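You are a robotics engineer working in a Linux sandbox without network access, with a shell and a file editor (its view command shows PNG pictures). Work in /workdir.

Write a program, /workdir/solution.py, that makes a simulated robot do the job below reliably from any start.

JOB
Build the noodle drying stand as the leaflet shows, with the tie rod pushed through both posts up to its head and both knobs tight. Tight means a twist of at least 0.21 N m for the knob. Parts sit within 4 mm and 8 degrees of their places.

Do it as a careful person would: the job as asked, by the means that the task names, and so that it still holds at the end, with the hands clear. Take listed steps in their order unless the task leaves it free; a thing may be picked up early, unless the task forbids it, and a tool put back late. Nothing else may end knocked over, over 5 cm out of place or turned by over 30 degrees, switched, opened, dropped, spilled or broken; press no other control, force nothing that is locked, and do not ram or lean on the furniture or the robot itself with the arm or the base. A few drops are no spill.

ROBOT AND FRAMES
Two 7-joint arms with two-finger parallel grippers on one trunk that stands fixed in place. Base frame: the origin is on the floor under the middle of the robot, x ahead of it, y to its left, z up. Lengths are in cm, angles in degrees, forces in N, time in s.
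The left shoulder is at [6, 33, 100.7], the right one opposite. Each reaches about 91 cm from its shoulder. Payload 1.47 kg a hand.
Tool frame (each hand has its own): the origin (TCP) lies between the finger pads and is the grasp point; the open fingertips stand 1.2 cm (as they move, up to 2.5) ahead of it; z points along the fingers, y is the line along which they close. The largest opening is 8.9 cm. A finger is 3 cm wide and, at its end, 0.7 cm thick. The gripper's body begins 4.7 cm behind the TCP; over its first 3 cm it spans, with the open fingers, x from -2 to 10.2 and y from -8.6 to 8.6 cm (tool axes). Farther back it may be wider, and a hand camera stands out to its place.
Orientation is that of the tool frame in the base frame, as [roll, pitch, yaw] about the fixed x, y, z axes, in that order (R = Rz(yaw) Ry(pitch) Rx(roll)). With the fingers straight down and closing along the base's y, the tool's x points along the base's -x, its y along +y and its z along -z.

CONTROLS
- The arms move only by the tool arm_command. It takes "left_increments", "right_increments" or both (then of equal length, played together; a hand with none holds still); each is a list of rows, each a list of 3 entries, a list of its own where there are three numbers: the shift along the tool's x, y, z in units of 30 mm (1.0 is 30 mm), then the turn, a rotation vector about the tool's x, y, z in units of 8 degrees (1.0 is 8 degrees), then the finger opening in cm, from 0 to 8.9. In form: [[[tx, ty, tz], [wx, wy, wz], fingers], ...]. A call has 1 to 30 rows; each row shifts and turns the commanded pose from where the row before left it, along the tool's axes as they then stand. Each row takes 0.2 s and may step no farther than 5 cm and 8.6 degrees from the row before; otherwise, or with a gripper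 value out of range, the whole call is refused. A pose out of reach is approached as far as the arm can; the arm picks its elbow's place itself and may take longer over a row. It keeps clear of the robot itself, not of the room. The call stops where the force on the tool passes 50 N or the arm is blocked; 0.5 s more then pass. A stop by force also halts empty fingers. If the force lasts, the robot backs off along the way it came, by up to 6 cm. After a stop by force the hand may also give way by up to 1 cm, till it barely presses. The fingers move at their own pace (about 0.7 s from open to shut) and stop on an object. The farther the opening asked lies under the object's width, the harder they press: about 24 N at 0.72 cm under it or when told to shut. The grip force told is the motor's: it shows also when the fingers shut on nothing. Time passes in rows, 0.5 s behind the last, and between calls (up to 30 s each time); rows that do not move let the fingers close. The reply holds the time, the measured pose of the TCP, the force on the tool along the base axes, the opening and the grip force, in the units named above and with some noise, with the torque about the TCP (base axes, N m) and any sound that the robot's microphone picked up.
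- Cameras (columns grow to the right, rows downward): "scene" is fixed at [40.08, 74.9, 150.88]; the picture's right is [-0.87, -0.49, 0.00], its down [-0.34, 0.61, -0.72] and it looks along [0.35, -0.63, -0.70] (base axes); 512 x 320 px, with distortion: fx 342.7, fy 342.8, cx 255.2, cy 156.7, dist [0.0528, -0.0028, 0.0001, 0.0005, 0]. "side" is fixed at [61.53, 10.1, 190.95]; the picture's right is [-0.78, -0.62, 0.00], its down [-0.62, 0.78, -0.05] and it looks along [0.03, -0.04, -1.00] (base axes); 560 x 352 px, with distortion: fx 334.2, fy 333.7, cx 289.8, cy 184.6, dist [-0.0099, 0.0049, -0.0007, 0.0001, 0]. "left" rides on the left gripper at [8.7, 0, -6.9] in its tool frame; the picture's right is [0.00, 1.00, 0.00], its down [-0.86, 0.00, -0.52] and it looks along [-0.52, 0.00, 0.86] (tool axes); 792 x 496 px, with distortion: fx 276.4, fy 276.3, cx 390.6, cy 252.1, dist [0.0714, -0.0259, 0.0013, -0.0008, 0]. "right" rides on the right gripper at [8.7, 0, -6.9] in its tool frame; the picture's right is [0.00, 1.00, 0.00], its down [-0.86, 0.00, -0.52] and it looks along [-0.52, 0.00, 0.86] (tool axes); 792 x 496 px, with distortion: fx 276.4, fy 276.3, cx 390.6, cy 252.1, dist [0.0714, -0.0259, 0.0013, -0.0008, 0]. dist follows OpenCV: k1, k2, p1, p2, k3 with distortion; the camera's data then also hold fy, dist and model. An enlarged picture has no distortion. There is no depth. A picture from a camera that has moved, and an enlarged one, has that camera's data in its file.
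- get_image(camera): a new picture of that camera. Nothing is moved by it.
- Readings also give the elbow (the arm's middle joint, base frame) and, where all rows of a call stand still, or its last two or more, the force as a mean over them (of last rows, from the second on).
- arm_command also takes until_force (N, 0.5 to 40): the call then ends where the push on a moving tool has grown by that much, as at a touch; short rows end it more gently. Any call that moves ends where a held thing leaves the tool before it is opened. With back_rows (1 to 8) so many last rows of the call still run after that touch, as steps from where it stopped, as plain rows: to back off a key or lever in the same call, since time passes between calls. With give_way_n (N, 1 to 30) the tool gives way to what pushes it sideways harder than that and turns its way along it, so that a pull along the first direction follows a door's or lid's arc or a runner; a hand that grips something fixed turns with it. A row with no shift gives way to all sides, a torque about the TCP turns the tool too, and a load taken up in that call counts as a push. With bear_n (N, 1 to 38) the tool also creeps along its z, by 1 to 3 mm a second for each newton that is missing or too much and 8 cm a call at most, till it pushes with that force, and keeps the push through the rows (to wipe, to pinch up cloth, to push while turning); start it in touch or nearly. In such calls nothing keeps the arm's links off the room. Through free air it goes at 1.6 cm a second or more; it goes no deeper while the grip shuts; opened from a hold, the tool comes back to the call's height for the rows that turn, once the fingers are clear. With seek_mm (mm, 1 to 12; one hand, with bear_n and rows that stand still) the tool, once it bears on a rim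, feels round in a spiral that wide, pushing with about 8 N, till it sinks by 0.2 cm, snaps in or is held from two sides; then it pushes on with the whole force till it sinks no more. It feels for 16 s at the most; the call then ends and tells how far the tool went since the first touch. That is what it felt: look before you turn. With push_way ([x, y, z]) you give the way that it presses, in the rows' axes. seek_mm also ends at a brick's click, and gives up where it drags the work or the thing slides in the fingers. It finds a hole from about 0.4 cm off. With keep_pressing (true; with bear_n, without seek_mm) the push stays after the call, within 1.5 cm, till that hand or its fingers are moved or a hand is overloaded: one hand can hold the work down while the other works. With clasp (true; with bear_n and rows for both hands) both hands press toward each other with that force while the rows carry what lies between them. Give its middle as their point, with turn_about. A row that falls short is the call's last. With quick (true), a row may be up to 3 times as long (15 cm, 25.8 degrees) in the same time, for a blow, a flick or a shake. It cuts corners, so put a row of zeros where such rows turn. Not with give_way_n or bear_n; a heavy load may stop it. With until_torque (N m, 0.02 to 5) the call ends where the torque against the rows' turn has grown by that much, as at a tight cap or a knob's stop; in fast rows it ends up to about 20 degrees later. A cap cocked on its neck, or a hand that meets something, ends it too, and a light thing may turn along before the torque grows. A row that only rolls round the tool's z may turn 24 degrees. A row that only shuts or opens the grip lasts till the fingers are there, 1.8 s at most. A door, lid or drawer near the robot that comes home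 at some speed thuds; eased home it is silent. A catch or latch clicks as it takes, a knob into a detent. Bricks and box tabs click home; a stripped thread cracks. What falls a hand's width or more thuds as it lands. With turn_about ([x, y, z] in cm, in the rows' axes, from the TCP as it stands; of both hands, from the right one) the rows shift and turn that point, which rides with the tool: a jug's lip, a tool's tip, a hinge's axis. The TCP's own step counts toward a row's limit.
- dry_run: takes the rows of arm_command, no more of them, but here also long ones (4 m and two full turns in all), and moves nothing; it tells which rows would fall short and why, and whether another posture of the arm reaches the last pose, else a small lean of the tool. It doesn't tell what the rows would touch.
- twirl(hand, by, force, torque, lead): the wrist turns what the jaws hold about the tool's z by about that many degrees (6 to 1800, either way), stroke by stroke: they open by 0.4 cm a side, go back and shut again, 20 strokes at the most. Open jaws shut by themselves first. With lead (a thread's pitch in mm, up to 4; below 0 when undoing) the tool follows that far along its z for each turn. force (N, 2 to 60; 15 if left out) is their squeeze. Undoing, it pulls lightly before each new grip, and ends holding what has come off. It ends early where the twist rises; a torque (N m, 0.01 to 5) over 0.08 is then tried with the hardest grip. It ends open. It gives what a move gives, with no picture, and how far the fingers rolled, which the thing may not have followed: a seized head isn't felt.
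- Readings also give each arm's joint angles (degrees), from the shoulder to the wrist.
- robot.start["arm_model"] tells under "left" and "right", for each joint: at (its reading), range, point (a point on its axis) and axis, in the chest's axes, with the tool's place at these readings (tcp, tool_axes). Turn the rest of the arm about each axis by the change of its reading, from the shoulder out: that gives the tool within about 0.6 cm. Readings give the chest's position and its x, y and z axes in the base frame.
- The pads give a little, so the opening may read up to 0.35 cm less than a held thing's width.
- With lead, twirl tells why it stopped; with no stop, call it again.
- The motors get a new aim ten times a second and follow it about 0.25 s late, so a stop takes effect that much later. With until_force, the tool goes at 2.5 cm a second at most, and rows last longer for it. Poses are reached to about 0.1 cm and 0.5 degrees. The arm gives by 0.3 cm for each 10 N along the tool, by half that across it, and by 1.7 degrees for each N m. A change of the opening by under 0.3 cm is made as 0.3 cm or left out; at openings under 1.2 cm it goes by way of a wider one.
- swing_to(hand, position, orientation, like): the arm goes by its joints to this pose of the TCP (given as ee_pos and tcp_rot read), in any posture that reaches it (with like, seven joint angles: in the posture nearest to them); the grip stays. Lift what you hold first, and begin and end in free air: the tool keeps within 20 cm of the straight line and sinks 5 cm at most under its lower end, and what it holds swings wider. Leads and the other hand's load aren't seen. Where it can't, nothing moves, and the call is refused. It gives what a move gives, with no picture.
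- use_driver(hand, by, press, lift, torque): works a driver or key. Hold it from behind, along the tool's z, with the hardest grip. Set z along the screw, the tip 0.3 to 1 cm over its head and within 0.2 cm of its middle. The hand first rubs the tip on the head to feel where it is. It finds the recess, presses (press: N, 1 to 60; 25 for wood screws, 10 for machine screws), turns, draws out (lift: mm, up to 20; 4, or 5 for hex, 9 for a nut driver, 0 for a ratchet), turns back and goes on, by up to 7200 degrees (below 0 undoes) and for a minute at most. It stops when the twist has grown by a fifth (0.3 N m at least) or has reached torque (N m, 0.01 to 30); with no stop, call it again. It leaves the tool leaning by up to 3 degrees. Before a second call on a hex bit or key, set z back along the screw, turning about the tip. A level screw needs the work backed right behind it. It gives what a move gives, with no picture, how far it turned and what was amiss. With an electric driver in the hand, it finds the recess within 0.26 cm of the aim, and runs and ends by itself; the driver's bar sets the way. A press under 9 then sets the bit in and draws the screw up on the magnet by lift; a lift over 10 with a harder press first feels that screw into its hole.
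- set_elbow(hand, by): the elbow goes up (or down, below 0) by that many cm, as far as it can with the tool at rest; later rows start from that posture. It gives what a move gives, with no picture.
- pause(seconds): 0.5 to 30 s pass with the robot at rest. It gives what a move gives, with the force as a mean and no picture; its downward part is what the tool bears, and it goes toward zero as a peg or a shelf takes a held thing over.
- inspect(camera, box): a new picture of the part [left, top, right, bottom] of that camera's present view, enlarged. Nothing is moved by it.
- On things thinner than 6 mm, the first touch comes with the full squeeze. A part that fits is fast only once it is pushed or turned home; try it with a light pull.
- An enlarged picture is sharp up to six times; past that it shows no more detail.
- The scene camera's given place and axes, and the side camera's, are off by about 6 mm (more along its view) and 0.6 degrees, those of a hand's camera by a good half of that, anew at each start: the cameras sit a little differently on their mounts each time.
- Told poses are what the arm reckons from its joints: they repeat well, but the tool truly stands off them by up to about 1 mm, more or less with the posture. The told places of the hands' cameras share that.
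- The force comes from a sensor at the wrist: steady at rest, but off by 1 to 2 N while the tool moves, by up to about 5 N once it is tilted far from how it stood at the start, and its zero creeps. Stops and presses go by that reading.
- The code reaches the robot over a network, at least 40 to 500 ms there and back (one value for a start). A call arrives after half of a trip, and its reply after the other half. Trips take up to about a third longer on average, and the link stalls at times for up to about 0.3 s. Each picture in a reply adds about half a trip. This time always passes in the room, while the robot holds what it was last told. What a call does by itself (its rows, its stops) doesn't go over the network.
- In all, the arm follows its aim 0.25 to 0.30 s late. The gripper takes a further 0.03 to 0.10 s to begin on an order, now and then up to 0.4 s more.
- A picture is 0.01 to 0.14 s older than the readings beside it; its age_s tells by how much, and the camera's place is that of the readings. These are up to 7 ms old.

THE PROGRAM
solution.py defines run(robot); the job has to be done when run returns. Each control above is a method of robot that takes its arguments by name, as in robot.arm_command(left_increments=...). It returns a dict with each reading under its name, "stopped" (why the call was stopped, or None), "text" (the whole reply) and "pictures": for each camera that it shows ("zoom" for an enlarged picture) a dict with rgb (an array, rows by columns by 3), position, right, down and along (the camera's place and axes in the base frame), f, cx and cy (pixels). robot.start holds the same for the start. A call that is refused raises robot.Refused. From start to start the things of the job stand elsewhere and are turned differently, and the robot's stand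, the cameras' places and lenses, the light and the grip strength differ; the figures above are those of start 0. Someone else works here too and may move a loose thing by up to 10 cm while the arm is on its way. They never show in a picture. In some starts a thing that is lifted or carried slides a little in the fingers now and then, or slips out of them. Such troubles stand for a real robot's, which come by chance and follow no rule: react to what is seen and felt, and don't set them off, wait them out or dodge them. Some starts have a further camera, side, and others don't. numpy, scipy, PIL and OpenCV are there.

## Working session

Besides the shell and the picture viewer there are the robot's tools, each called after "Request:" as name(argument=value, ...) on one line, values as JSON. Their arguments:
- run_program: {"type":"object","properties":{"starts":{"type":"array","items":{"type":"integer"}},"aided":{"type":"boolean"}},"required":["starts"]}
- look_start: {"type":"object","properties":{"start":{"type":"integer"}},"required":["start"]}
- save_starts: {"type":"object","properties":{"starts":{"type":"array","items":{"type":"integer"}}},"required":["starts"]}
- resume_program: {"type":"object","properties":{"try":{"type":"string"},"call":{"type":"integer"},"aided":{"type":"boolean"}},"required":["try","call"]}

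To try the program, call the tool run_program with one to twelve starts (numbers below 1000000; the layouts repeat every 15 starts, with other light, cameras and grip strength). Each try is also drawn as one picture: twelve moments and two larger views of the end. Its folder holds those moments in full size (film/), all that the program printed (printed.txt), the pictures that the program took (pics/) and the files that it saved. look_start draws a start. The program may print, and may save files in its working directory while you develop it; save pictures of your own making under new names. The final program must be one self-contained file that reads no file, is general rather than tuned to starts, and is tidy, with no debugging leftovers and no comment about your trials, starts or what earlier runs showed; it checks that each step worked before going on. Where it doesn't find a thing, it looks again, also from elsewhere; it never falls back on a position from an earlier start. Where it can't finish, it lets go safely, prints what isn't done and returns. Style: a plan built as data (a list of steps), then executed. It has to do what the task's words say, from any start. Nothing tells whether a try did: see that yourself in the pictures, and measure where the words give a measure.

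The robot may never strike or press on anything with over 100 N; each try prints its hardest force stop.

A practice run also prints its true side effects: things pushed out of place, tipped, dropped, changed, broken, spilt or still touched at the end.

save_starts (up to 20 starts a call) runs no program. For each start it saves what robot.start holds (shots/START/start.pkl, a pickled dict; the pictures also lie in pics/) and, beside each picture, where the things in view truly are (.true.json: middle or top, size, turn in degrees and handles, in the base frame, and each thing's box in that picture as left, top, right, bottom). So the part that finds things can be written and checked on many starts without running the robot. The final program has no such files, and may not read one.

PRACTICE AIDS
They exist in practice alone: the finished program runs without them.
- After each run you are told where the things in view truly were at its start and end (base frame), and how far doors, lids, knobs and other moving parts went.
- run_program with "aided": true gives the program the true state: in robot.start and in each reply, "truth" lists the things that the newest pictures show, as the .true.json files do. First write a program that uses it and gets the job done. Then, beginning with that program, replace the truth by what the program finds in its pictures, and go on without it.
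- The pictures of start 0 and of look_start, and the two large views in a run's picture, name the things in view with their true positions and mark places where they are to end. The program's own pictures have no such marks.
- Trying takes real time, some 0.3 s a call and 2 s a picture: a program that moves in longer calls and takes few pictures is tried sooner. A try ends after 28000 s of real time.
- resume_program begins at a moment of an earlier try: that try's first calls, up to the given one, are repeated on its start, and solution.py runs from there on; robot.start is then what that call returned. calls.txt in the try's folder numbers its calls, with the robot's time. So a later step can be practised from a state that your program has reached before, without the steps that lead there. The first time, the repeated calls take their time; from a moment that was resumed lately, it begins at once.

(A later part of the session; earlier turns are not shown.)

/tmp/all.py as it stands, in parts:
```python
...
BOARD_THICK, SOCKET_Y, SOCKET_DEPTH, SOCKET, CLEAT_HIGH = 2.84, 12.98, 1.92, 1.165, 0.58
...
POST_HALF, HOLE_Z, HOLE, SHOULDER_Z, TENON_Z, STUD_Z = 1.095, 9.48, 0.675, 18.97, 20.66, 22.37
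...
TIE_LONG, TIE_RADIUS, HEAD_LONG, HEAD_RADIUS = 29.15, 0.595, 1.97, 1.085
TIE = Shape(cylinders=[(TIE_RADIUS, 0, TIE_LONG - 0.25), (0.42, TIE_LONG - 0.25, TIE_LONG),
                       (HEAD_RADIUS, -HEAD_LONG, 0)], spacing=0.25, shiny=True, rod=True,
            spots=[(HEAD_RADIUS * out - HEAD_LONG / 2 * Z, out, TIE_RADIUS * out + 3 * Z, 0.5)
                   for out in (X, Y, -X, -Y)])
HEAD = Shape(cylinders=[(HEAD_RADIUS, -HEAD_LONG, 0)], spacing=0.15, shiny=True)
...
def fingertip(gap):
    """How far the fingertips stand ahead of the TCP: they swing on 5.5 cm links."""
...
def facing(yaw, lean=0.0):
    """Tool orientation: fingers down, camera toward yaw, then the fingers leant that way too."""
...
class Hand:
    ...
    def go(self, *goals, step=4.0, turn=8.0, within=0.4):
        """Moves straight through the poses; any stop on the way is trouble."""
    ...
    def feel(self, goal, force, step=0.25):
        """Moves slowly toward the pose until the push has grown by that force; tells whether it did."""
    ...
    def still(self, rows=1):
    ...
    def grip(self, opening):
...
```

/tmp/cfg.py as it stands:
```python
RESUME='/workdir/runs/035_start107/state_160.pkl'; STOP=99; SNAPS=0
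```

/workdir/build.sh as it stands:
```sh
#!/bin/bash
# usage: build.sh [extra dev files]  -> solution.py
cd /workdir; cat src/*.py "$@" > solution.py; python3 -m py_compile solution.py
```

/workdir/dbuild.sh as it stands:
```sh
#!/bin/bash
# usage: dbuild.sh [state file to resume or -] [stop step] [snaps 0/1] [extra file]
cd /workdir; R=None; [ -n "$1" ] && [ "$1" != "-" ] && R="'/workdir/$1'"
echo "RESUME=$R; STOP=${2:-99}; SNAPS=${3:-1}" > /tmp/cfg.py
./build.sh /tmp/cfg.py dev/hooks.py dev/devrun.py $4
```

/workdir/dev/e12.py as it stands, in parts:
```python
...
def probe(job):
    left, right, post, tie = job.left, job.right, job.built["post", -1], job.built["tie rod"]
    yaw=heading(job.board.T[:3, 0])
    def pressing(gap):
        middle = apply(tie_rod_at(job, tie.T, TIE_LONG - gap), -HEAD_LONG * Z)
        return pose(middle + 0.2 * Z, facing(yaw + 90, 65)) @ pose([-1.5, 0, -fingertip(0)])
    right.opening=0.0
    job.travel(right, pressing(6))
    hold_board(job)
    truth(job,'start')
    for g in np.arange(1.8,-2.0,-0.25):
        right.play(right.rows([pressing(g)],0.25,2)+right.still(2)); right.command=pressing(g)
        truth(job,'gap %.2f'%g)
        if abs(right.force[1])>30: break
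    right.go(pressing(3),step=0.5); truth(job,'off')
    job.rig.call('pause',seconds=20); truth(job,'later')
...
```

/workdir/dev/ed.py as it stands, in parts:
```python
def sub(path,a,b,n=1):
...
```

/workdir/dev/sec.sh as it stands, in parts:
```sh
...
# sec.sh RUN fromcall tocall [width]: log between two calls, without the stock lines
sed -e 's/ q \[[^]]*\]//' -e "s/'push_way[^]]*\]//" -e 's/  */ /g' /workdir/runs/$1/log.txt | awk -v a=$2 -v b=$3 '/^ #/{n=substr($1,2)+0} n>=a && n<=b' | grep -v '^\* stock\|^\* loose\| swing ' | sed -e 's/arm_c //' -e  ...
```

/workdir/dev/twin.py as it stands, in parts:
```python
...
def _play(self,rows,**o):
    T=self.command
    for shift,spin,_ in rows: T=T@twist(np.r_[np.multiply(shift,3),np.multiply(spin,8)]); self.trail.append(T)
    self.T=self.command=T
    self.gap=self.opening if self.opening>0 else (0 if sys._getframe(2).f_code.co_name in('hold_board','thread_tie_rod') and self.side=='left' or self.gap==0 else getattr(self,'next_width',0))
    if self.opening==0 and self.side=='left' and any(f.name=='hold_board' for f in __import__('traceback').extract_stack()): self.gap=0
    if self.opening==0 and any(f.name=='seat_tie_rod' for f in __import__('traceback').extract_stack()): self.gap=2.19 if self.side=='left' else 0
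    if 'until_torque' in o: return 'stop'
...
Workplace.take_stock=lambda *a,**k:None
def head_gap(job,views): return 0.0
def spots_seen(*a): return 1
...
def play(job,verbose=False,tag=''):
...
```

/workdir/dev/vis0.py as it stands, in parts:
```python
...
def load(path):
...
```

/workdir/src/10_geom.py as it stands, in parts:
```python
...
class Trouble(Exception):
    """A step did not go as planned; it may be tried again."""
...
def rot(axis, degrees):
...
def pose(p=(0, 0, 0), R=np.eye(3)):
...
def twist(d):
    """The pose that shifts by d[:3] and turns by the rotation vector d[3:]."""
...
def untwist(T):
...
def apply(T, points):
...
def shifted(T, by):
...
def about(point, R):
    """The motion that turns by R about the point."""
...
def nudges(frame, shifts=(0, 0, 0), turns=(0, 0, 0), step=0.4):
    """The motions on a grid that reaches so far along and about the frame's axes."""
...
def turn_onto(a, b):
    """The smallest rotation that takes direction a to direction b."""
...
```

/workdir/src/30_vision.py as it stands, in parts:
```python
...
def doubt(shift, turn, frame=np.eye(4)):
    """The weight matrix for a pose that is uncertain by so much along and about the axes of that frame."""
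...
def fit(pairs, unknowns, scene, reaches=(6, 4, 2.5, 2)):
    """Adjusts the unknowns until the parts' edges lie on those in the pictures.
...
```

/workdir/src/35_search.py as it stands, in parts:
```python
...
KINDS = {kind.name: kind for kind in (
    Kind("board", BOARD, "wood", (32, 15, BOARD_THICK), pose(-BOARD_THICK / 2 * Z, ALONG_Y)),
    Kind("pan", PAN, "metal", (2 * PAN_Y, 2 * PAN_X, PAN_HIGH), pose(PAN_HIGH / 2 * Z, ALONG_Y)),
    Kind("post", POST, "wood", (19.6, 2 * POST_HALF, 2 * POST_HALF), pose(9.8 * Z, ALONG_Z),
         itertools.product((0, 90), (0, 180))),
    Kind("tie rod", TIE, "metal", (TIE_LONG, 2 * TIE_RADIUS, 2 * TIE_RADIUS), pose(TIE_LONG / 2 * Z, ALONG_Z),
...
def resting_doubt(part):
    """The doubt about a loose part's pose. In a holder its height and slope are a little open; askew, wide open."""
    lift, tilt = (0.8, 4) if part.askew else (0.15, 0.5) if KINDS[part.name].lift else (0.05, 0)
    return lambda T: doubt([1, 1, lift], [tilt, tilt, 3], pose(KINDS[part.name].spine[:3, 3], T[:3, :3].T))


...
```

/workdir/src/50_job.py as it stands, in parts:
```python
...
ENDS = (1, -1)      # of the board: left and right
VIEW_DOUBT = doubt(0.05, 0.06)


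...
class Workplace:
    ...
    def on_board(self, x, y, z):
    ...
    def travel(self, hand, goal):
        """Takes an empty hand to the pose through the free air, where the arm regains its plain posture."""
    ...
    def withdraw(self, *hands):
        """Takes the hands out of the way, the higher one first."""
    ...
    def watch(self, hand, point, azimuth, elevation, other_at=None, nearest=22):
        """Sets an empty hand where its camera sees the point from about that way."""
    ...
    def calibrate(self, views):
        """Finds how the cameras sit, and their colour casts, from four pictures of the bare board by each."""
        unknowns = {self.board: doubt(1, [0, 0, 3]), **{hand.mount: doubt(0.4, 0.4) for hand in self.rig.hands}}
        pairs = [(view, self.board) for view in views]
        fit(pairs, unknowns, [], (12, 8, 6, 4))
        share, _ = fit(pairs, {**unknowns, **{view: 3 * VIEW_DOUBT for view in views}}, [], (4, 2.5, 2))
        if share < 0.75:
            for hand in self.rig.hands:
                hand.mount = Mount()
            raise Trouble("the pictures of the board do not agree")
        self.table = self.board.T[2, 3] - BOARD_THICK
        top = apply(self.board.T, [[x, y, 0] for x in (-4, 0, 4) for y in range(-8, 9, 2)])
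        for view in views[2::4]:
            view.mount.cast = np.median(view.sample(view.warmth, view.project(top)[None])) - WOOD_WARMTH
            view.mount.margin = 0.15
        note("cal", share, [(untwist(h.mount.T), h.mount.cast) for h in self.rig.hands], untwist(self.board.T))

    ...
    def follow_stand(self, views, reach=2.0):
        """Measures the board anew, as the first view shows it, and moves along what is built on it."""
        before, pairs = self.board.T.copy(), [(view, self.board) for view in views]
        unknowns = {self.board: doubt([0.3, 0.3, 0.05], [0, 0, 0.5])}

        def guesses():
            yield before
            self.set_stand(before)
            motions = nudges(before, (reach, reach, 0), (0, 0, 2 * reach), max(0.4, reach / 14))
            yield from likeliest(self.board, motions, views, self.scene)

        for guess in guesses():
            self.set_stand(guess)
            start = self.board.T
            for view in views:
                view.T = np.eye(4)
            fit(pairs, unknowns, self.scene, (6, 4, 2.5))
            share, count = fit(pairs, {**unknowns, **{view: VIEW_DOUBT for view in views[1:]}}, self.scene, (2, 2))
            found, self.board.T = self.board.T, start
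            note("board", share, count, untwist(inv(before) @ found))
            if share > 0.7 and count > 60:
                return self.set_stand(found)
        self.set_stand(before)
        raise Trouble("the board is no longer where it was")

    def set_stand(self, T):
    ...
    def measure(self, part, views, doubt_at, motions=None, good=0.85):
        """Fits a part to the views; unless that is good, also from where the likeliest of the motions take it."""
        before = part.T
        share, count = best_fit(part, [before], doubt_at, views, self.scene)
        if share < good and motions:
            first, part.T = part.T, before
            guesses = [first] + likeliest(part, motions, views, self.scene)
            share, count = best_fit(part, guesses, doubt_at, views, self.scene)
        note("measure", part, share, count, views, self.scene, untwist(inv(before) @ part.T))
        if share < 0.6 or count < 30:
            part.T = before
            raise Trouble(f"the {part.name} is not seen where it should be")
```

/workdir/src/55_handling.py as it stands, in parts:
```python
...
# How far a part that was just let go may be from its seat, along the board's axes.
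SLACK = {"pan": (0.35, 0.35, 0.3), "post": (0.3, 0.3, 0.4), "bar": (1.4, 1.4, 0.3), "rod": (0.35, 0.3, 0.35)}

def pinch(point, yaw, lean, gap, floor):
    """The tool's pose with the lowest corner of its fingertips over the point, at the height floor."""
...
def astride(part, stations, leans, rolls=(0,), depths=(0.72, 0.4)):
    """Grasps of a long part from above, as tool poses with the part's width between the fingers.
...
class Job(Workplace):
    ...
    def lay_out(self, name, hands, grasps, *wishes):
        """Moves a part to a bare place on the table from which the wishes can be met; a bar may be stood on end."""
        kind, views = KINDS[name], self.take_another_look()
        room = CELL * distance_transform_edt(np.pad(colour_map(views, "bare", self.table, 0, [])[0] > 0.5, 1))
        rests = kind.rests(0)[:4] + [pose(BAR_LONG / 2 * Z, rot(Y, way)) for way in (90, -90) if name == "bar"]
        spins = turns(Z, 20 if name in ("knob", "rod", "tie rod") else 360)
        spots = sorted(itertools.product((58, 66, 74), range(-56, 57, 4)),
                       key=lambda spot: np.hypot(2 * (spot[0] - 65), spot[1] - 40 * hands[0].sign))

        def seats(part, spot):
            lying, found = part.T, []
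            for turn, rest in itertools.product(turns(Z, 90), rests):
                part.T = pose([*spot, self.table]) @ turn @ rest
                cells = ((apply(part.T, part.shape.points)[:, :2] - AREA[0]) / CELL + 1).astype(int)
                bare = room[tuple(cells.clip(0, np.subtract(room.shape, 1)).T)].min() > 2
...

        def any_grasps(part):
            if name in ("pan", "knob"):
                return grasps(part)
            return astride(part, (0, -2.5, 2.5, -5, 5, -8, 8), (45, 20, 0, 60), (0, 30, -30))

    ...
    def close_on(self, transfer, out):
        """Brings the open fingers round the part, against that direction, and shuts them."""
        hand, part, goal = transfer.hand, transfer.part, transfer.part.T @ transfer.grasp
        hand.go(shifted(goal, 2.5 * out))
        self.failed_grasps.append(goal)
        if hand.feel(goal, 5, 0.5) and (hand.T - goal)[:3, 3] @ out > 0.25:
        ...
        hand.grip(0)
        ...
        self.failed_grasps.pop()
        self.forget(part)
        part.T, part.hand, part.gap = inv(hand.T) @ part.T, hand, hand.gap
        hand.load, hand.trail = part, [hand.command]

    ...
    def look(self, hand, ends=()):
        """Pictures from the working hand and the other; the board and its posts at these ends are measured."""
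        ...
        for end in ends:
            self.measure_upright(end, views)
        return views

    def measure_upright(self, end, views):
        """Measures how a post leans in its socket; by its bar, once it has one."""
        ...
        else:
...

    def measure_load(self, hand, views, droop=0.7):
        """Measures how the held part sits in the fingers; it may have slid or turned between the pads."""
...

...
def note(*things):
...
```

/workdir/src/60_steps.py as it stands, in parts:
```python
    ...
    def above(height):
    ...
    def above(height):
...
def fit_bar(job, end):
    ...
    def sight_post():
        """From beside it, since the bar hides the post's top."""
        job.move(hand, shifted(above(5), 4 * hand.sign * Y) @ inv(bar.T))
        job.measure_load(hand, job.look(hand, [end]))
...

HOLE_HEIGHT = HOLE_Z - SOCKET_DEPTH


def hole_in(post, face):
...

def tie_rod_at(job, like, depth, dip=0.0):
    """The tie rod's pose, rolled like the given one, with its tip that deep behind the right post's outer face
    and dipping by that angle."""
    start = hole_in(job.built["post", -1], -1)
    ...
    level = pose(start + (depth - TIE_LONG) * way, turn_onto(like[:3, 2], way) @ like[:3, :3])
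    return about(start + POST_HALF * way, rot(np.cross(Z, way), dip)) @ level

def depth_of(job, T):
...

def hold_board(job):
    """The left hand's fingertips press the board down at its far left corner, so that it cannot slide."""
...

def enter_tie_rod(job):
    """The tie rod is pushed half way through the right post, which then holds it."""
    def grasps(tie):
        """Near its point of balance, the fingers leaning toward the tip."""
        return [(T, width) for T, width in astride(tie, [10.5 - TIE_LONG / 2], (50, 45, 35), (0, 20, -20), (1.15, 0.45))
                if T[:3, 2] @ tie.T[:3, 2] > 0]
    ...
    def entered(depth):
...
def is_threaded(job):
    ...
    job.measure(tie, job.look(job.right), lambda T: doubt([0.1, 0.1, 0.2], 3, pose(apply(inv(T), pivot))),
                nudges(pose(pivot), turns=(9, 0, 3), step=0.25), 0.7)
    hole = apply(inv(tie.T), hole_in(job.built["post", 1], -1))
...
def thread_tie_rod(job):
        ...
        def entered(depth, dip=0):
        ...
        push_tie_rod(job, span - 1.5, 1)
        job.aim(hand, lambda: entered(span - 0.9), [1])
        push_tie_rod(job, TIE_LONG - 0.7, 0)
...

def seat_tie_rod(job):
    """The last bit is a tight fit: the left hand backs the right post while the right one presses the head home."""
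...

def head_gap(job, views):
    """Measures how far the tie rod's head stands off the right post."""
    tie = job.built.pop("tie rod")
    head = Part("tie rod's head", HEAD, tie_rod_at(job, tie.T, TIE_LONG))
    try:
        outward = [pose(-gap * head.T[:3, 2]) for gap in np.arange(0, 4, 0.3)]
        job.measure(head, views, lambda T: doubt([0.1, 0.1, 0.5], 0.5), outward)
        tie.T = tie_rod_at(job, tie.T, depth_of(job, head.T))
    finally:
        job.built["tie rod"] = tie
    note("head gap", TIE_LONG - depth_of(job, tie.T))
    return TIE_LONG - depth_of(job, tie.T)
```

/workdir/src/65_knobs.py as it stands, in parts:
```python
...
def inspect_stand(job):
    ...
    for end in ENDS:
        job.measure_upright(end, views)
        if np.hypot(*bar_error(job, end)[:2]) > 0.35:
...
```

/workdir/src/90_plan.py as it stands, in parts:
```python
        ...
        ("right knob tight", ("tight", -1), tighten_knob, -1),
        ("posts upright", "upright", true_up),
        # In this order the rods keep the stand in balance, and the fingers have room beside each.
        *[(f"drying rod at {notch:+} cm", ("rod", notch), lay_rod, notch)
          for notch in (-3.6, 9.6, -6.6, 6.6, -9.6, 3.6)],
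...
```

Request:
resume_program(try="035_start107", call=160, aided=true)

```text
start 107: the program ran to its end; ended at 453 s after 44 calls; force stops 0; side effects: dr base is still touched; picture: runs/036_start107/film.png
truly, at the start (base frame, cm): base board middle [70.9, -1.1, 75.7], turned -87.0 degrees; post middle [70.3, -21.5, 75.1], turned -86.0 degrees; notched bar middle [77.2, -31.6, 75.0], turned -91.0 degrees; post middle [69.7, -26.8, 75.1], turned -89.0 degrees; notched bar middle [77.1, -37.4, 75.0], turned -91.0 degrees; tie rod middle [74.5, -45.1, 75.8], turned -103.0 degrees; drying rod middle [73.5, 41.2, 75.8], turned -89.0 degrees; drying rod middle [73.6, 37.1, 75.8], turned -89.0 degrees; drying rod middle [73.7, 32.9, 75.8], turned -89.0 degrees; drying rod middle [73.8, 28.6, 75.8], turned -89.0 degrees; drying rod middle [73.9, 24.5, 75.8], turned -89.0 degrees; drying rod middle [74.0, 20.2, 75.8], turned -89.0 degrees; flour pan middle [86.8, 5.6, 75.1], turned -95.0 degrees; knob middle [57.7, 2.9, 75.1], turned -92.0 degrees; knob middle [58.6, -6.1, 75.1], turned -119.0 degrees
truly, at the end (base frame, cm): base board middle [70.9, -1.1, 75.7], turned -87.0 degrees; post middle [70.2, 11.9, 86.1], turned -87.0 degrees; notched bar middle [77.2, -31.6, 75.0], turned -91.0 degrees; post middle [71.7, -14.1, 86.1], turned -87.0 degrees; notched bar middle [77.1, -37.4, 75.0], turned -91.0 degrees; tie rod middle [71.0, -1.6, 84.3], turned 3.0 degrees; drying rod middle [73.5, 41.2, 75.8], turned -89.0 degrees; drying rod middle [73.6, 37.1, 75.8], turned -89.0 degrees; drying rod middle [73.7, 32.9, 75.8], turned -89.0 degrees; drying rod middle [73.8, 28.6, 75.8], turned -89.0 degrees; drying rod middle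 [73.9, 24.5, 75.8], turned -89.0 degrees; drying rod middle [74.0, 20.2, 75.8], turned -89.0 degrees; flour pan middle [71.0, -1.1, 78.0], turned -87.0 degrees; knob middle [57.7, 2.9, 75.1], turned -92.0 degrees; knob middle [58.6, -6.1, 75.1], turned -119.0 degrees; rod holder middle [73.8, 30.8, 74.9], turned -89.0 degrees
start f [ 0.2 -0.4  0.2] tcp y -25.96 board -1.1 tie -2.2 posts [(-12.5, 3), (13.0, 0)]
gap 1.80 f [ 0.2 -0.4  0.1] tcp y -21.77 board -1.1 tie -2.2 posts [(-12.5, 3), (13.0, 0)]
gap 1.55 f [ 0.2 -2.1 -0.1] tcp y -21.67 board -1.1 tie -2.1 posts [(-12.4, 3), (13.1, 0)]
gap 1.30 f [-0.1 -4.2  0.3] tcp y -21.55 board -1.1 tie -2.0 posts [(-12.3, 4), (13.1, 0)]
gap 1.05 f [ 0.3 -5.5  0.4] tcp y -21.37 board -1.1 tie -1.9 posts [(-12.2, 4), (13.1, 1)]
gap 0.80 f [ 0.2 -6.2  0.3] tcp y -21.20 board -1.1 tie -1.7 posts [(-12.1, 4), (13.3, 2)]
gap 0.55 f [ 0.6 -7.3  0.5] tcp y -21.11 board -1.1 tie -1.6 posts [(-12.1, 5), (13.4, 2)]
gap 0.30 f [ 0.3 -8.2  0.5] tcp y -20.90 board -1.1 tie -1.4 posts [(-12.1, 5), (13.5, 3)]
gap 0.05 f [ 0.3 -8.5  0.8] tcp y -20.66 board -1.1 tie -1.1 posts [(-12.1, 5), (13.5, 3)]
gap -0.20 f [ 0.3 -8.4  0.7] tcp y -20.42 board -1.1 tie -0.9 posts [(-12.1, 5), (13.5, 3)]
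gap -0.45 f [ 0.3 -8.6  1. ] tcp y -20.20 board -1.1 tie -0.7 posts [(-12.1, 5), (13.5, 3)]
gap -0.70 f [ 0.4 -8.5  1. ] tcp y -19.98 board -1.1 tie -0.4 posts [(-12.1, 5), (13.5, 3)]
gap -0.95 f [ 0.7 -9.1  0.5] tcp y -19.81 board -1.1 tie -0.3 posts [(-12.1, 5), (13.5, 3)]
gap -1.20 f [ 0.4 -8.8  0.4] tcp y -19.48 board -1.1 tie 0.0 posts [(-12.2, 4), (13.8, 4)]
gap -1.45 f [  0.7 -10.7   0.4] tcp y -19.43 board -1.1 tie 0.1 posts [(-12.2, 4), (13.8, 4)]
gap -1.70 f [  0.5 -12.9   0.7] tcp y -19.38 board -1.1 tie 0.1 posts [(-12.1, 5), (13.8, 4)]
gap -1.95 f [  0.4 -14.9   1.1] tcp y -19.34 board -1.1 tie 0.1 posts [(-12.1, 5), (13.8, 4)]
off f [ 0.2 -0.1  0.2] tcp y -23.01 board -1.1 tie -0.2 posts [(-12.6, 2), (13.3, 2)]
later f [ 0.  -0.1  0. ] tcp y -22.99 board -1.1 tie -0.5 posts [(-13.0, 0), (13.0, 0)]
The stand is built.
end at call 204 t 451 cpu 1
```

```bash
cd /workdir && python3 - <<'E'
import glob,pickle,numpy as np
for r in ('033_start10','033_start11','033_start8','033_start0','033_start5','033_start7','034_start101','034_start102','034_start103','034_start105','034_start106','035_start113'):
    fs=sorted(glob.glob(f'runs/{r}/dbg_*.pkl'),key=lambda f:int(f.split('dbg_')[1].split('_')[0])); last=None; out=[]
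    for f in fs:
        n=int(f.split('dbg_')[1].split('_')[0])
        if n<140 or n>560: continue
        tr=pickle.load(open(f,'rb'))['truth']
        t=[t for t in tr if t['name']=='tie rod']; b=[t for t in tr if t['name']=='base board']; p=[t for t in tr if t['name']=='post']
        if t and b and len(p)==2:
            y=b[0]['centre'][1]; d=(round(t[0]['centre'][1]-y,1),round(min(q['centre'][1] for q in p)-y,1),round(max(q['centre'][1] for q in p)-y,1))
            if d!=last and d[0]>-3: out.append('%d:%s/%s/%s'%(n,*d)); last=d
    print(r,' '.join(out[:6]+out[6:][-2:]))
E
awk '/===== tie rod up/{p++} p==2' runs/033_start11/log.txt | sed -e 's/ q \[[^]]*\]//' -e 's/  */ /g' -e 's/the force on the tool changed by as much.*/F/' -e 's/arm_c //' | grep 'until_force\|tie \[' | cut -c1-150 | head; grep -n "def seat_tie_rod" -A42 runs/033_start11/solution.py | tail -22
```

```text
033_start10 201:-1.0/-12.7/13.0 239:-0.9/-13.0/13.0 277:-0.9/-12.9/13.0 316:-0.9/-13.0/12.7 354:-0.8/-13.0/12.9
033_start11 166:-1.1/-13.1/13.0 187:-1.1/-13.0/13.0 204:-0.9/-13.1/13.0 243:-1.1/-13.1/12.8 264:-1.1/-13.1/12.9 281:-1.0/-13.1/13.0 320:-1.2/-13.3/13.0
033_start8 262:-1.4/-12.7/13.0 300:-0.8/-13.3/13.0 327:-0.8/-13.2/13.0 356:-0.6/-13.0/13.0 505:-0.7/-13.0/13.0
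033_start0 165:-0.3/-12.7/12.5 191:-0.3/-12.6/13.0 219:-0.6/-12.9/13.0 258:-0.6/-13.0/13.0 457:-0.6/-13.0/13.1 504:-0.6/-13.0/13.0
033_start5 202:-0.6/-13.1/13.0 267:-0.6/-13.0/13.0 502:-0.6/-13.0/12.9
033_start7 162:-0.4/-12.7/12.5 189:-0.2/-12.5/13.0 218:-0.6/-13.0/12.7 321:-0.6/-13.0/12.9
034_start101 167:-1.8/-12.6/12.9 180:-0.7/-13.2/13.0 210:-0.7/-13.1/13.0 239:-0.6/-13.0/13.0 346:-0.7/-13.0/13.0
034_start102 168:-1.7/-12.7/12.9 180:-0.6/-13.0/12.8 209:-0.4/-12.9/12.9 238:-0.5/-13.0/12.8 274:-0.6/-13.0/12.8 347:-0.6/-13.0/13.0 479:-0.7/-13.1/13.1 506:-0.7/-13.1/13.0
034_start103 168:-2.1/-12.6/13.0 181:-0.9/-13.3/13.0 210:-0.8/-13.2/13.1 239:-0.7/-13.0/13.0 340:-0.6/-13.0/13.0 473:-0.6/-12.9/13.0 507:-0.6/-13.0/13.0
034_start105 162:-1.5/-12.6/13.0 175:-0.6/-12.9/12.8 216:-0.5/-12.9/12.9 237:-0.5/-12.9/13.0
034_start106 201:-1.6/-12.7/13.0 213:-0.6/-13.0/13.3 247:-0.7/-13.0/13.0
035_start113 156:-1.6/-12.7/13.0 179:-0.6/-13.0/12.7 208:-0.5/-12.9/12.9 237:-0.6/-13.0/12.8 273:-0.5/-13.0/12.8 346:-0.6/-13.0/12.9 385:-0.6/-13.0/13.0
 #182 334s l [74.7 16.08 79.54] f [ 1.5 0.2 -0.1] tq [-0.08 0.12 -0.17] gap 0.0 10 {'until_force': 3} ["stopped in row 10 (left hand): F
* tie [ 0.09 0.15 28.72 0.38 0.05 0. ]
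 #189 344s r [68.42 6.48 85.04] f [-0.1 -1.4 -2.7] tq [ 0.17 -0.31 0.16] gap 2.8 6 {'until_force': 5} 
 #191 346s r [68.34 6.45 85.17] f [-0.5 -1.5 -4. ] tq [ 0.25 -0.33 0.15] gap 1.15 1 {'until_force': 9} 
 #192 348s r [68.45 7. 85.16] f [-1.1 -4.3 -2.7] tq [ 0.15 -0.31 0.13] gap 1.15 20 {'until_force': 10} ["stopped in row 10 (right hand): F
* tie [ 0.08 -0.06 0.1 0. -0.09 0. ]
```

```bash
cd /workdir && cat dev/ed.py && cat > /tmp/p1.py <<'E'
import sys; sys.path.insert(0,'dev'); from ed import *
# A: the pads centre the part
sub(H,'''        part.T, part.hand, part.gap = inv(hand.T) @ part.T, hand, hand.gap
''','''        missed = untwist(inv(hand.T) @ goal) * [1, 0, 1, 0, 1, 0]       # the pads centre the part and align it
        part.T, part.hand, part.gap = twist(missed) @ inv(transfer.grasp), hand, hand.gap
''')
# B
sub(S,'''        """Near its point of balance, the fingers leaning toward the tip."""
        return [(T, width) for T, width in astride(tie, [10.5 - TIE_LONG / 2], (50, 45, 35), (0, 20, -20), (1.15, 0.45))''',
'''        """Near its point of balance, the fingers leaning toward the tip, and not so deep as to catch its holder."""
        return [(T, width) for T, width in astride(tie, [10.5 - TIE_LONG / 2], (50, 45, 35), (0, 20, -20), (0.85, 0.45))''')
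sub(F,'''(0.8, 4) if part.askew else (0.15, 0.5) if KINDS[part.name].lift else (0.05, 0)''','''(0.8, 4) if part.askew else (0.05, 0.2 if KINDS[part.name].lift else 0)''')
sub(F,'''In a holder its height and slope are a little open; askew, wide open.''','''In a holder its slope is a little open; askew, its height too.''')
# D
sub(H,'''astride(part, (0, -2.5, 2.5, -5, 5, -8, 8), (45, 20, 0, 60), (0, 30, -30))''','''astride(part, stations, (45, 20, 0, 60), (0, 30, -30))''')
sub(H,'''        def any_grasps(part):
''','''        def any_grasps(part):
''')
sub(H,'''        spots = sorted(itertools.product((58, 66, 74)''','''        stations = sorted(np.linspace(2.5 - kind.length / 2, kind.length / 2 - 2.5, 11), key=abs)
        spots = sorted(itertools.product((58, 66, 74)''')
# E
sub(J,"VIEW_DOUBT = doubt(0.05, 0.06)\n","")
sub(J,"{view: 3 * VIEW_DOUBT for view in views}","{view: doubt(0.03, 0.035) for view in views}")
sub(J,'''        for guess in guesses():
            self.set_stand(guess)''','''        results, others = [], {view: doubt(0.1, 0.12) for view in views[1:]}
        for guess in guesses():
            self.set_stand(guess)''')
sub(J,'''            share, count = fit(pairs, {**unknowns, **{view: VIEW_DOUBT for view in views[1:]}}, self.scene, (2, 2))
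            found, self.board.T = self.board.T, start
            note("board", share, count, untwist(inv(before) @ found))
            if share > 0.7 and count > 60:
                return self.set_stand(found)
        self.set_stand(before)
        raise Trouble("the board is no longer where it was")
''','''            share, count = fit(pairs, {**unknowns, **others}, self.scene, (4, 2.5, 2))
            note("board", share, count, untwist(inv(before) @ self.board.T))
            results.append((share * (count > 60), self.board.T, [view.T for view in views]))
            self.board.T = start
            if results[-1][0] > 0.8:
                break
        share, found, corrections = max(results, key=lambda result: result[0])
        self.set_stand(found if share > 0.62 else before)
        if share <= 0.62:
            raise Trouble("the board is no longer where it was")
        for view, correction in zip(views, corrections):
            view.T = correction
''')
sub(J,"if share < 0.6 or count < 30:","if share < 0.55 or count < 30:")
sub(H,'"rod": (0.35, 0.3, 0.35)}','"rod": (0.7, 0.3, 0.6)}')
sub(S,"shifted(above(5), 4 * hand.sign * Y)","shifted(above(5), 6 * hand.sign * Y - 4 * X)")
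E
python3 /tmp/p1.py
```

```text
def sub(path,a,b,n=1):
    path='/workdir/'+path; s=open(path).read(); assert a in s,(path,a); open(path,'w').write(s.replace(a,b) if n==0 else s.replace(a,b,n))
def cut(path,a,b,new):
    s=open('/workdir/'+path).read(); i=s.index(a); j=s.index(b,i) if b else len(s); open('/workdir/'+path,'w').write(s[:i]+new+s[j:])
M='src/20_models.py'; V='src/30_vision.py'; F='src/35_search.py'; A='src/40_motion.py'; J='src/50_job.py'; H='src/55_handling.py'; S='src/60_steps.py'; K='src/65_knobs.py'; P='src/90_plan.py'
```

```bash
cd /workdir && ls runs/033_start11/state* runs/033_start10/state* | tr '\n' ' '; grep '=====' runs/033_start11/log.txt | sed -n '5,8p'; python3 -c "
import pickle
s=pickle.load(open(sorted(__import__('glob').glob('runs/033_start11/state_1[7-9]*'))[0],'rb')); print(s.keys(), s['built'], [len(v) for v in s['hands'].values()], len(s['parts'][0]), s['done'])"
```

```text
runs/033_start10/state_026.pkl runs/033_start10/state_050.pkl runs/033_start10/state_076.pkl runs/033_start10/state_100.pkl runs/033_start10/state_133.pkl runs/033_start10/state_163.pkl runs/033_start10/state_213.pkl runs/033_start10/state_251.pkl runs/033_start10/state_289.pkl runs/033_start10/state_328.pkl runs/033_start11/state_026.pkl runs/033_start11/state_050.pkl runs/033_start11/state_074.pkl runs/033_start11/state_099.pkl runs/033_start11/state_131.pkl runs/033_start11/state_178.pkl runs/033_start11/state_216.pkl runs/033_start11/state_255.pkl runs/033_start11/state_293.pkl ===== tie rod through the right post from call 99 t 187
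===== tie rod up to its head from call 131 t 246
===== tie rod up to its head from call 178 t 324
===== tie rod up to its head from call 216 t 388
dict_keys(['table', 'parts', 'built', 'loose', 'done', 'hands', 'ncall', 'arm_model', 'chest']) {'pan': 1, ('post', 1): 2, ('post', -1): 3, 'tie rod': 4} [4, 4] 5 {'pan', 'tie rod', ('post', -1), 'survey', ('post', 1)}
```

```bash
cd /workdir && cat > /tmp/p2.py <<'E'
import sys; sys.path.insert(0,'dev'); from ed import *
cut(S,'def hold_board(job):','def enter_tie_rod','''def hold_board(job, x, y, yaw, lean):
    """The left hand's fingertips press the board down at that spot, so that it cannot slide."""
    hand, spot = job.left, apply(job.board.T, [x, y, 0])
    T = pinch(spot, yaw, lean, 0, spot[2])
    hand.grip(0)
    job.travel(hand, shifted(T, 2 * Z))
    if not hand.feel(shifted(T, -0.5 * Z), 3):
        raise Trouble("the fingers missed the board")
    hand.play(hand.still(3), bear_n=20, keep_pressing=True, push_way=(-hand.T[2, :3]).tolist())


def push_tie_rod(job, depth, dip):
    """Slides the held tie rod in. The posts lean with the drag and may bind, which drawing back undoes;
    if it stops twice at one depth, its tip is tried round about."""
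    hand, aim, farthest = job.right, (dip, 0), -np.inf
    aims = ((dip + down, aside) for size in (0.5, 1) for down, aside in size * np.array([-X, X, Y, -Y])[:, :2])
    like, tool = hand.T @ hand.load.T, inv(hand.load.T)
    for force in (9, 9, 11, 11, 11, 11, 12, 12, 12, 15):
        if not hand.feel(tie_rod_at(job, like, depth, *aim) @ tool, force, 0.3):
            return
        reached = depth_of(job, hand.T @ hand.load.T)
        note("bound at", reached, aim)
        back = tie_rod_at(job, like, reached - 1.2, *aim) @ tool
        aim, farthest = next(aims, aim) if reached < farthest + 0.2 else aim, max(farthest, reached)
        hand.go(back, tie_rod_at(job, like, reached - 1.2, *aim) @ tool, step=0.5)
        if reached < 1.5:
            break
    raise Trouble("the tie rod does not slide in")


''')
sub(S,'def tie_rod_at(job, like, depth, dip=0.0):','def tie_rod_at(job, like, depth, dip=0.0, slew=0.0):')
sub(S,'''the right post's outer face
    and dipping by that angle."""''','''the right post's outer face;
    it dips and slews by these angles."""''')
sub(S,'rot(np.cross(Z, way), dip)) @ level','rot(Z, slew) @ rot(np.cross(Z, way), dip)) @ level')
sub(S,'hold_board(job)\n','hold_board(job, *FAR_CORNER)\n',0)
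sub(S,'HOLE_HEIGHT = HOLE_Z - SOCKET_DEPTH\n','''HOLE_HEIGHT = HOLE_Z - SOCKET_DEPTH
FAR_CORNER, NEAR_CORNER = (4.8, 13.5, -75, 50), (-5.3, -12.5, -20, 68)     # x and y on the board, yaw and lean
''')
sub(S,'nudges(pose(pivot), turns=(9, 0, 3), step=0.25)','nudges(pose(pivot), turns=(9, 0, 10), step=0.25)')
sub(S,'job.aim(hand, lambda: entered(span - 0.9), [1])','job.aim(hand, lambda: entered(span - 0.9))')
E
python3 /tmp/p2.py; sed -i 's/    hold_board(job)$/    job.look(left); hold_board(job,*NEAR_CORNER)/; s/np.arange(1.8,-2.0,-0.25)/np.arange(0.9,-3.0,-0.25)/; s/>30: break/>33: break/' dev/e12.py; sed -i 's/job.look(left); //' dev/e12.py; ./dbuild.sh runs/033_start11/state_178.pkl 99 0 dev/e12.py
```

```text
(no output)
```

Request:
resume_program(try="033_start11", call=178, aided=true)

```text
start 11: the program ran to its end; ended at 402 s after 44 calls; force stops 0; side effects: dr base is still touched; picture: runs/037_start11/film.png
truly, at the start (base frame, cm): base board middle [69.5, 2.0, 75.7], turned -93.0 degrees; post middle [67.7, -17.5, 75.1], turned -89.0 degrees; notched bar middle [72.4, -32.4, 75.0], turned -93.0 degrees; post middle [74.1, -25.1, 75.1], turned -77.0 degrees; notched bar middle [71.4, -38.3, 75.0], turned -88.0 degrees; tie rod middle [75.8, -44.5, 75.8], turned -91.0 degrees; drying rod middle [74.6, 45.8, 75.8], turned -85.0 degrees; drying rod middle [75.0, 41.7, 75.8], turned -85.0 degrees; drying rod middle [75.3, 37.5, 75.8], turned -85.0 degrees; drying rod middle [75.7, 33.2, 75.8], turned -85.0 degrees; drying rod middle [76.1, 29.1, 75.8], turned -85.0 degrees; drying rod middle [76.4, 24.9, 75.8], turned -85.0 degrees; flour pan middle [86.2, 2.8, 75.1], turned -95.0 degrees; knob middle [57.6, 5.1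, 75.1], turned -77.0 degrees; knob middle [56.1, -5.8, 75.1], turned -89.0 degrees; rod holder middle [75.5, 35.4, 74.9], turned -85.0 degrees
truly, at the end (base frame, cm): base board middle [69.5, 2.0, 75.7], turned -93.0 degrees; post middle [70.1, 14.4, 86.1], turned -93.0 degrees; notched bar middle [72.4, -32.4, 75.0], turned -93.0 degrees; post middle [69.0, -10.5, 86.1], turned -93.0 degrees; notched bar middle [71.4, -38.3, 75.0], turned -88.0 degrees; tie rod middle [69.6, 1.8, 84.4], turned -2.0 degrees; drying rod middle [74.6, 45.8, 75.8], turned -85.0 degrees; drying rod middle [75.0, 41.7, 75.8], turned -85.0 degrees; drying rod middle [75.3, 37.5, 75.8], turned -85.0 degrees; drying rod middle [75.7, 33.2, 75.8], turned -85.0 degrees; drying rod middle [76.1, 29.1, 75.8], turned -85.0 degrees; drying rod middle [76.4, 24.9, 75.8], turned -85.0 degrees; flour pan middle [69.6, 2.0, 78.0], turned -93.0 degrees; knob middle [57.6, 5.1, 75.1], turned -77.0 degrees; knob middle [56.1, -5.8, 75.1], turned -89.0 degrees; rod prop middle [76.4, -44.5, 74.9], turned -91.0 degrees
start f [ 2.9  1.4 -2.3] tcp y -22.85 board 2.0 tie -1.1 posts [(-13.0, 0), (13.0, 0)]
gap 0.90 f [ 2.9  1.5 -2.3] tcp y -17.80 board 2.0 tie -1.1 posts [(-13.0, 0), (13.0, 0)]
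gap 0.65 f [ 3.1  1.5 -2.4] tcp y -17.60 board 2.0 tie -1.1 posts [(-13.0, 0), (13.0, 0)]
gap 0.40 f [ 3.   0.9 -2. ] tcp y -17.39 board 2.0 tie -0.9 posts [(-12.9, 1), (13.1, 0)]
gap 0.15 f [ 3.2  0.6 -2.1] tcp y -17.12 board 2.0 tie -0.7 posts [(-12.6, 3), (13.0, 0)]
gap -0.10 f [ 3.3 -1.1 -2.1] tcp y -16.98 board 2.0 tie -0.5 posts [(-12.4, 4), (13.0, 0)]
gap -0.35 f [ 2.4 -2.2 -1.3] tcp y -16.82 board 2.0 tie -0.4 posts [(-12.3, 4), (13.1, 0)]
gap -0.60 f [ 2.7 -2.4 -1.3] tcp y -16.57 board 2.0 tie -0.1 posts [(-12.3, 4), (13.1, 1)]
gap -0.85 f [ 2.7 -3.8 -0.9] tcp y -16.48 board 2.0 tie 0.0 posts [(-12.3, 4), (13.0, 0)]
gap -1.10 f [ 2.2 -5.8 -0.6] tcp y -16.41 board 2.0 tie 0.0 posts [(-12.2, 5), (13.1, 1)]
gap -1.35 f [ 2.  -7.9 -0.2] tcp y -16.36 board 2.0 tie 0.1 posts [(-12.2, 5), (13.1, 1)]
gap -1.60 f [ 1.9 -9.4  0.2] tcp y -16.31 board 2.0 tie 0.1 posts [(-12.1, 5), (13.1, 1)]
gap -1.85 f [  2.1 -11.8   0.3] tcp y -16.26 board 2.0 tie 0.2 posts [(-12.0, 6), (13.1, 1)]
gap -2.10 f [  1.3 -14.4   0.8] tcp y -16.22 board 2.0 tie 0.2 posts [(-12.0, 6), (13.1, 1)]
gap -2.35 f [  1.9 -15.8   0.9] tcp y -16.18 board 2.0 tie 0.2 posts [(-11.9, 7), (13.1, 1)]
gap -2.60 f [  1.3 -18.2   2.6] tcp y -16.12 board 2.0 tie 0.3 posts [(-11.9, 7), (13.1, 1)]
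gap -2.85 f [  1.1 -20.3   3.2] tcp y -16.10 board 2.0 tie 0.3 posts [(-11.8, 8), (13.1, 1)]
off f [ 3.1  1.5 -2.3] tcp y -20.00 board 2.0 tie -0.2 posts [(-12.4, 3), (12.5, 3)]
later f [ 3.   1.7 -2.2] tcp y -19.98 board 2.0 tie -0.2 posts [(-12.5, 3), (12.4, 3)]
The stand is built.
end at call 222 t 402 cpu 1
```

```bash
cd /workdir && cat > /tmp/p3.py <<'E'
import sys; sys.path.insert(0,'dev'); from ed import *
cut(S,'def seat_tie_rod(job):',None,'''def head_gap(job, views):
    """Measures how far the tie rod's head stands off the right post."""
    job.measure_post(-1, views)
    tie = job.built["tie rod"]
    tie.T, tie.shape = tie_rod_at(job, tie.T, TIE_LONG), HEAD
    try:
        outward = [pose(-gap * tie.T[:3, 2]) for gap in np.arange(0, 4, 0.3)]
        job.measure(tie, views, lambda T: doubt([0.1, 0.1, 0.5], 0.5), outward)
    finally:
        tie.T, tie.shape = tie_rod_at(job, tie.T, depth_of(job, tie.T)), TIE
    note("head gap", TIE_LONG - depth_of(job, tie.T))
    return TIE_LONG - depth_of(job, tie.T)


def seat_tie_rod(job):
    """If the tie rod's head stands off its post, the right hand presses it home while the left one holds the board."""
    left, right = job.left, job.right

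    def pressing(gap):
        """The upper edge of the shut fingertips on the head, when that stands off the upright post by the gap."""
        middle = job.on_board(0, -SOCKET_Y - POST_HALF - HEAD_LONG - gap, HOLE_HEIGHT + 0.2)
        return middle @ pose(R=facing(90, 65)) @ pose([-1.5, 0, -fingertip(0)])

    def measured_gap():
        job.watch(left, job.on_board(0, -SOCKET_Y - POST_HALF, HOLE_HEIGHT)[:3, 3], 180, 25, nearest=18)
        return head_gap(job, job.look(left))

    right.opening, forces = 0.0, [12, 16, 22]
    job.travel(right, pressing(6))
    while (gap := measured_gap()) > 0.22:
        if not forces:
            raise Trouble("the tie rod is not in up to its head")
        job.done.discard("upright")
        hold_board(job, *NEAR_CORNER)
        right.go(pressing(gap + 1.3))
        right.feel(pressing(-3), forces.pop(0), 0.15)
        right.go(pressing(6), step=1)
        left.go(shifted(left.T, 1.5 * Z))
    job.withdraw()
''')
cut(H,'    def measure_upright(self, end, views):','    def measure_load(','''    def measure_post(self, end, views):
        """Measures how a post leans in its socket."""
        post = self.built["post", end]
        post.T = self.on_board(0, end * SOCKET_Y, -SOCKET_DEPTH)
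        self.measure(post, views, lambda T: doubt([0.04, 0.04, 0.03], [1.5, 1.5, 0.5]),
                     nudges(post.T, turns=(3, 3, 0), step=0.3), 0.7)
        note("post on board", untwist(inv(self.board.T) @ post.T))

    def measure_bar(self, end, views):
        """Measures a bar on its post, and with it the post's lean and the knob's place."""
        bar, upright = self.built["bar", end], self.on_board(0, end * SOCKET_Y, -SOCKET_DEPTH)
        before, foot = bar.T, upright[:3, 3]
        self.measure(bar, views, lambda T: doubt(0.3, [1, 1, 3]), nudges(upright, turns=(4, 4, 4), step=0.3), 0.73)
        self.built["post", end].T = about(foot, turn_onto(Z, bar.T[:3, 3] - foot)) @ upright
        if ("knob", end) in self.built:
            self.built["knob", end].T = shifted(self.built["knob", end].T, (bar.T - before)[:3, 3])
        note("bar on board", untwist(inv(self.board.T) @ bar.T))

''')
sub(H,'''            self.measure_upright(end, views)
''','''            (self.measure_bar if ("bar", end) in self.built else self.measure_post)(end, views)
''')
sub(K,'job.measure_upright(end, views)','job.measure_bar(end, views)')
sub(P,'''        ("posts upright", "upright", true_up),
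''','''        ("posts upright", "upright", true_up),
        ("tie rod still up to its head", "still tied", seat_tie_rod),
''')
sub(S,'(-5.3, -12.5, -20, 68)','(-5.3, -12.5, -10, 68)')
E
python3 /tmp/p3.py; sed -n 60,100p dev/twin.py | cut -c1-220; cat dev/replay.py
```

```text
    job.built['knob',end].T=job.built['bar',end].T@pose(BAR_HIGH*Z); return 0
NAMES={'base board':'board','flour pan':'pan','notched bar':'bar','drying rod':'rod'}
def make(n,seed):
    rng=np.random.default_rng(seed); job=Job(Robot(n)); S=truth_scene(n)
    for p in S:
        p.name=NAMES.get(p.name,p.name); p.T=shifted(p.T,rng.normal(0,0.06,3)*[1,1,0.5]); p.home=p.T; p.askew=False
    job.board=[p for p in S if p.name=='board'][0]; job.loose=[p for p in S if p.name!='board']; job.done.add('survey')
    for h in job.rig.hands: h.T=h.command=home(h)
    return job
def play(job,verbose=False,tag=''):
    import io
    JOB[0]=job; OUT.clear(); t=time.time()
    with contextlib.redirect_stdout(io.StringIO()): carry_out(job)
    bad=[]
    for i,l in enumerate(OUT):
        if l.startswith('=='): step=l
        if l.startswith('!!') or 'uneasy' in l.lower() or 'play 0.20' in l: bad.append(step+' '+l)
    print(tag,'done' if 'clear' in job.done else 'FAILED','%.0fs'%(time.time()-t))
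    print('\n'.join(OUT) if verbose else '\n'.join(dict.fromkeys(bad)),flush=True)
if __name__=='__main__':
    for n in eval(sys.argv[1]): play(make(n,n),len(sys.argv)>2,n)
"""Twin from a saved state: replay.py state.pkl [steps] [v]"""
import sys; args=sys.argv[1:]; sys.argv=['x']; __name__='m'
exec(open('/workdir/dev/twin.py').read())
def from_state(path):
    st=pickle.load(open(path,'rb')); r=Robot(0); r.start=dict(r.start); r.start['arm_model']=st['arm_model']; r.start['chest position']=st['chest']
    job=Job(r); parts=[]
    for n,T,h,key,seat in st['parts']:
        p=Part(n,KINDS[n].shape,T); parts.append(p); p.key=key; p.seat=seat; p.askew=False
    job.table=st['table']; job.board=parts[0]; job.built={k:parts[i] for k,i in st['built'].items()}; job.loose=[parts[i] for i in st['loose']]; job.done=set(st['done'])
    for h in job.rig.hands: h.T=h.command=home(h); h.opening=h.gap=st['hands'][h.side][2]
    return job
_go=Hand.go
def _g(self,*goals,**k):
    if self.load and len(args)>2: OUT.append(f'      carry {self.load.name} '+' '.join(str((g@self.load.T)[:3,3]) for g in goals))
    _go(self,*goals,**k)
Hand.go=_g
if args:
    job=from_state(args[0]); n=int(args[1]) if len(args)>1 else 99
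    first=[i for i,s in enumerate(PLAN) if s[1] not in job.done][0]; PLAN[:]=PLAN[:first+n]; ATTEMPTS=1
    play(job,len(args)>2)
```

```bash
cd /workdir && python3 - <<'E'
import sys; sys.path.insert(0,'dev'); from ed import *
sub('dev/twin.py','def head_gap(job,views): return 0.0','''GAPS=itertools.cycle([1.5,0.0])
def head_gap(job,views):
    tie=job.built['tie rod']; tie.T=tie_rod_at(job,tie.T,TIE_LONG); return next(GAPS)''')
sub('dev/twin.py',"self.gap=2.19 if self.side=='left' else 0","self.gap=0")
E
(python3 dev/twin.py "[0,2,4,6,8,10,12,14]" > /tmp/o1 2>&1 & python3 dev/twin.py "[1,3,5,7,9,11,13]" > /tmp/o2 2>&1; wait; cat /tmp/o1 /tmp/o2 | grep -v '^$' | cut -c1-220); python3 dev/replay.py runs/035_start113/state_651.pkl 1 v | cut -c1-200
```

```text
0 done 27s
== tie rod still up to its head !! the left hand has no clear way to [ 64.6 -10.   81.2] move:115 < travel:134 < hold_board:105 < seat_tie_rod:228 < carry_out:45
2 done 24s
== right post    drop right at [ 69.8 -14.2  87.4] z[ 1.   0.1 -0. ] x[0. 0. 1.] UNEASY
== tie rod still up to its head !! the left hand has no clear way to [ 64.6 -13.6  81.1] move:115 < travel:134 < hold_board:105 < seat_tie_rod:228 < carry_out:45
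4 done 25s
== right post    pick right post at [ 67.4 -17.6  76.9] z[ 0.  0. -1.] y[ 0. -1.  0.] play 0.20
== tie rod still up to its head !! the left hand has no clear way to [ 63.7 -10.9  81.2] move:115 < travel:134 < hold_board:105 < seat_tie_rod:228 < carry_out:45
6 done 24s
== tie rod still up to its head !! the left hand has no clear way to [62.8 -9.9 81.1] move:115 < travel:134 < hold_board:105 < seat_tie_rod:228 < carry_out:45
8 done 24s
== tie rod still up to its head !! the left hand has no clear way to [ 62.3 -11.9  81.1] move:115 < travel:134 < hold_board:105 < seat_tie_rod:228 < carry_out:45
10 done 25s
== tie rod still up to its head !! the left hand has no clear way to [ 64.3 -14.   81.1] move:115 < travel:134 < hold_board:105 < seat_tie_rod:228 < carry_out:45
12 done 26s
== tie rod still up to its head !! the left hand has no clear way to [62.5 -9.7 81.2] move:115 < travel:134 < hold_board:105 < seat_tie_rod:228 < carry_out:45
14 done 25s
== tie rod still up to its head !! the left hand has no clear way to [63.  -9.7 81.1] move:115 < travel:134 < hold_board:105 < seat_tie_rod:228 < carry_out:45
1 done 27s
== right post    drop right at [ 69.6 -13.9  87.4] z[ 1.  0. -0.] x[0. 0. 1.] UNEASY
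== tie rod still up to its head !! the left hand has no clear way to [ 64.4 -13.2  81.1] move:115 < travel:134 < hold_board:105 < seat_tie_rod:228 < carry_out:45
3 done 26s
== tie rod still up to its head !! the left hand has no clear way to [ 64.3 -11.7  81.2] move:115 < travel:134 < hold_board:105 < seat_tie_rod:228 < carry_out:45
5 done 25s
== tie rod still up to its head !! the left hand has no clear way to [ 64.3 -10.   81.1] move:115 < travel:134 < hold_board:105 < seat_tie_rod:228 < carry_out:45
7 done 24s
== right post    drop right at [ 69.8 -10.8  87.4] z[ 1.   0.1 -0. ] x[0. 0. 1.] UNEASY
== tie rod still up to its head !! the left hand has no clear way to [ 64.5 -10.3  81.1] move:115 < travel:134 < hold_board:105 < seat_tie_rod:228 < carry_out:45
9 done 25s
== tie rod still up to its head !! the left hand has no clear way to [ 62.8 -11.1  81.1] move:115 < travel:134 < hold_board:105 < seat_tie_rod:228 < carry_out:45
11 done 25s
== tie rod still up to its head !! the left hand has no clear way to [61.9 -9.8 81.2] move:115 < travel:134 < hold_board:105 < seat_tie_rod:228 < carry_out:45
13 done 24s
== tie rod still up to its head !! the left hand has no clear way to [ 62.3 -10.   81.2] move:115 < travel:134 < hold_board:105 < seat_tie_rod:228 < carry_out:45Traceback (most recent call last):
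  File "/workdir/dev/replay.py", line 18, in <module>
    job=from_state(args[0]); n=int(args[1]) if len(args)>1 else 99
  File "/workdir/dev/replay.py", line 5, in from_state
    st=pickle.load(open(path,'rb')); r=Robot(0); r.start=dict(r.start); r.start['arm_model']=st['arm_model']; r.start['chest position']=st['chest']
                   ~~~~^^^^^^^^^^^
FileNotFoundError: [Errno 2] No such file or directory: 'runs/035_start113/state_651.pkl'
```

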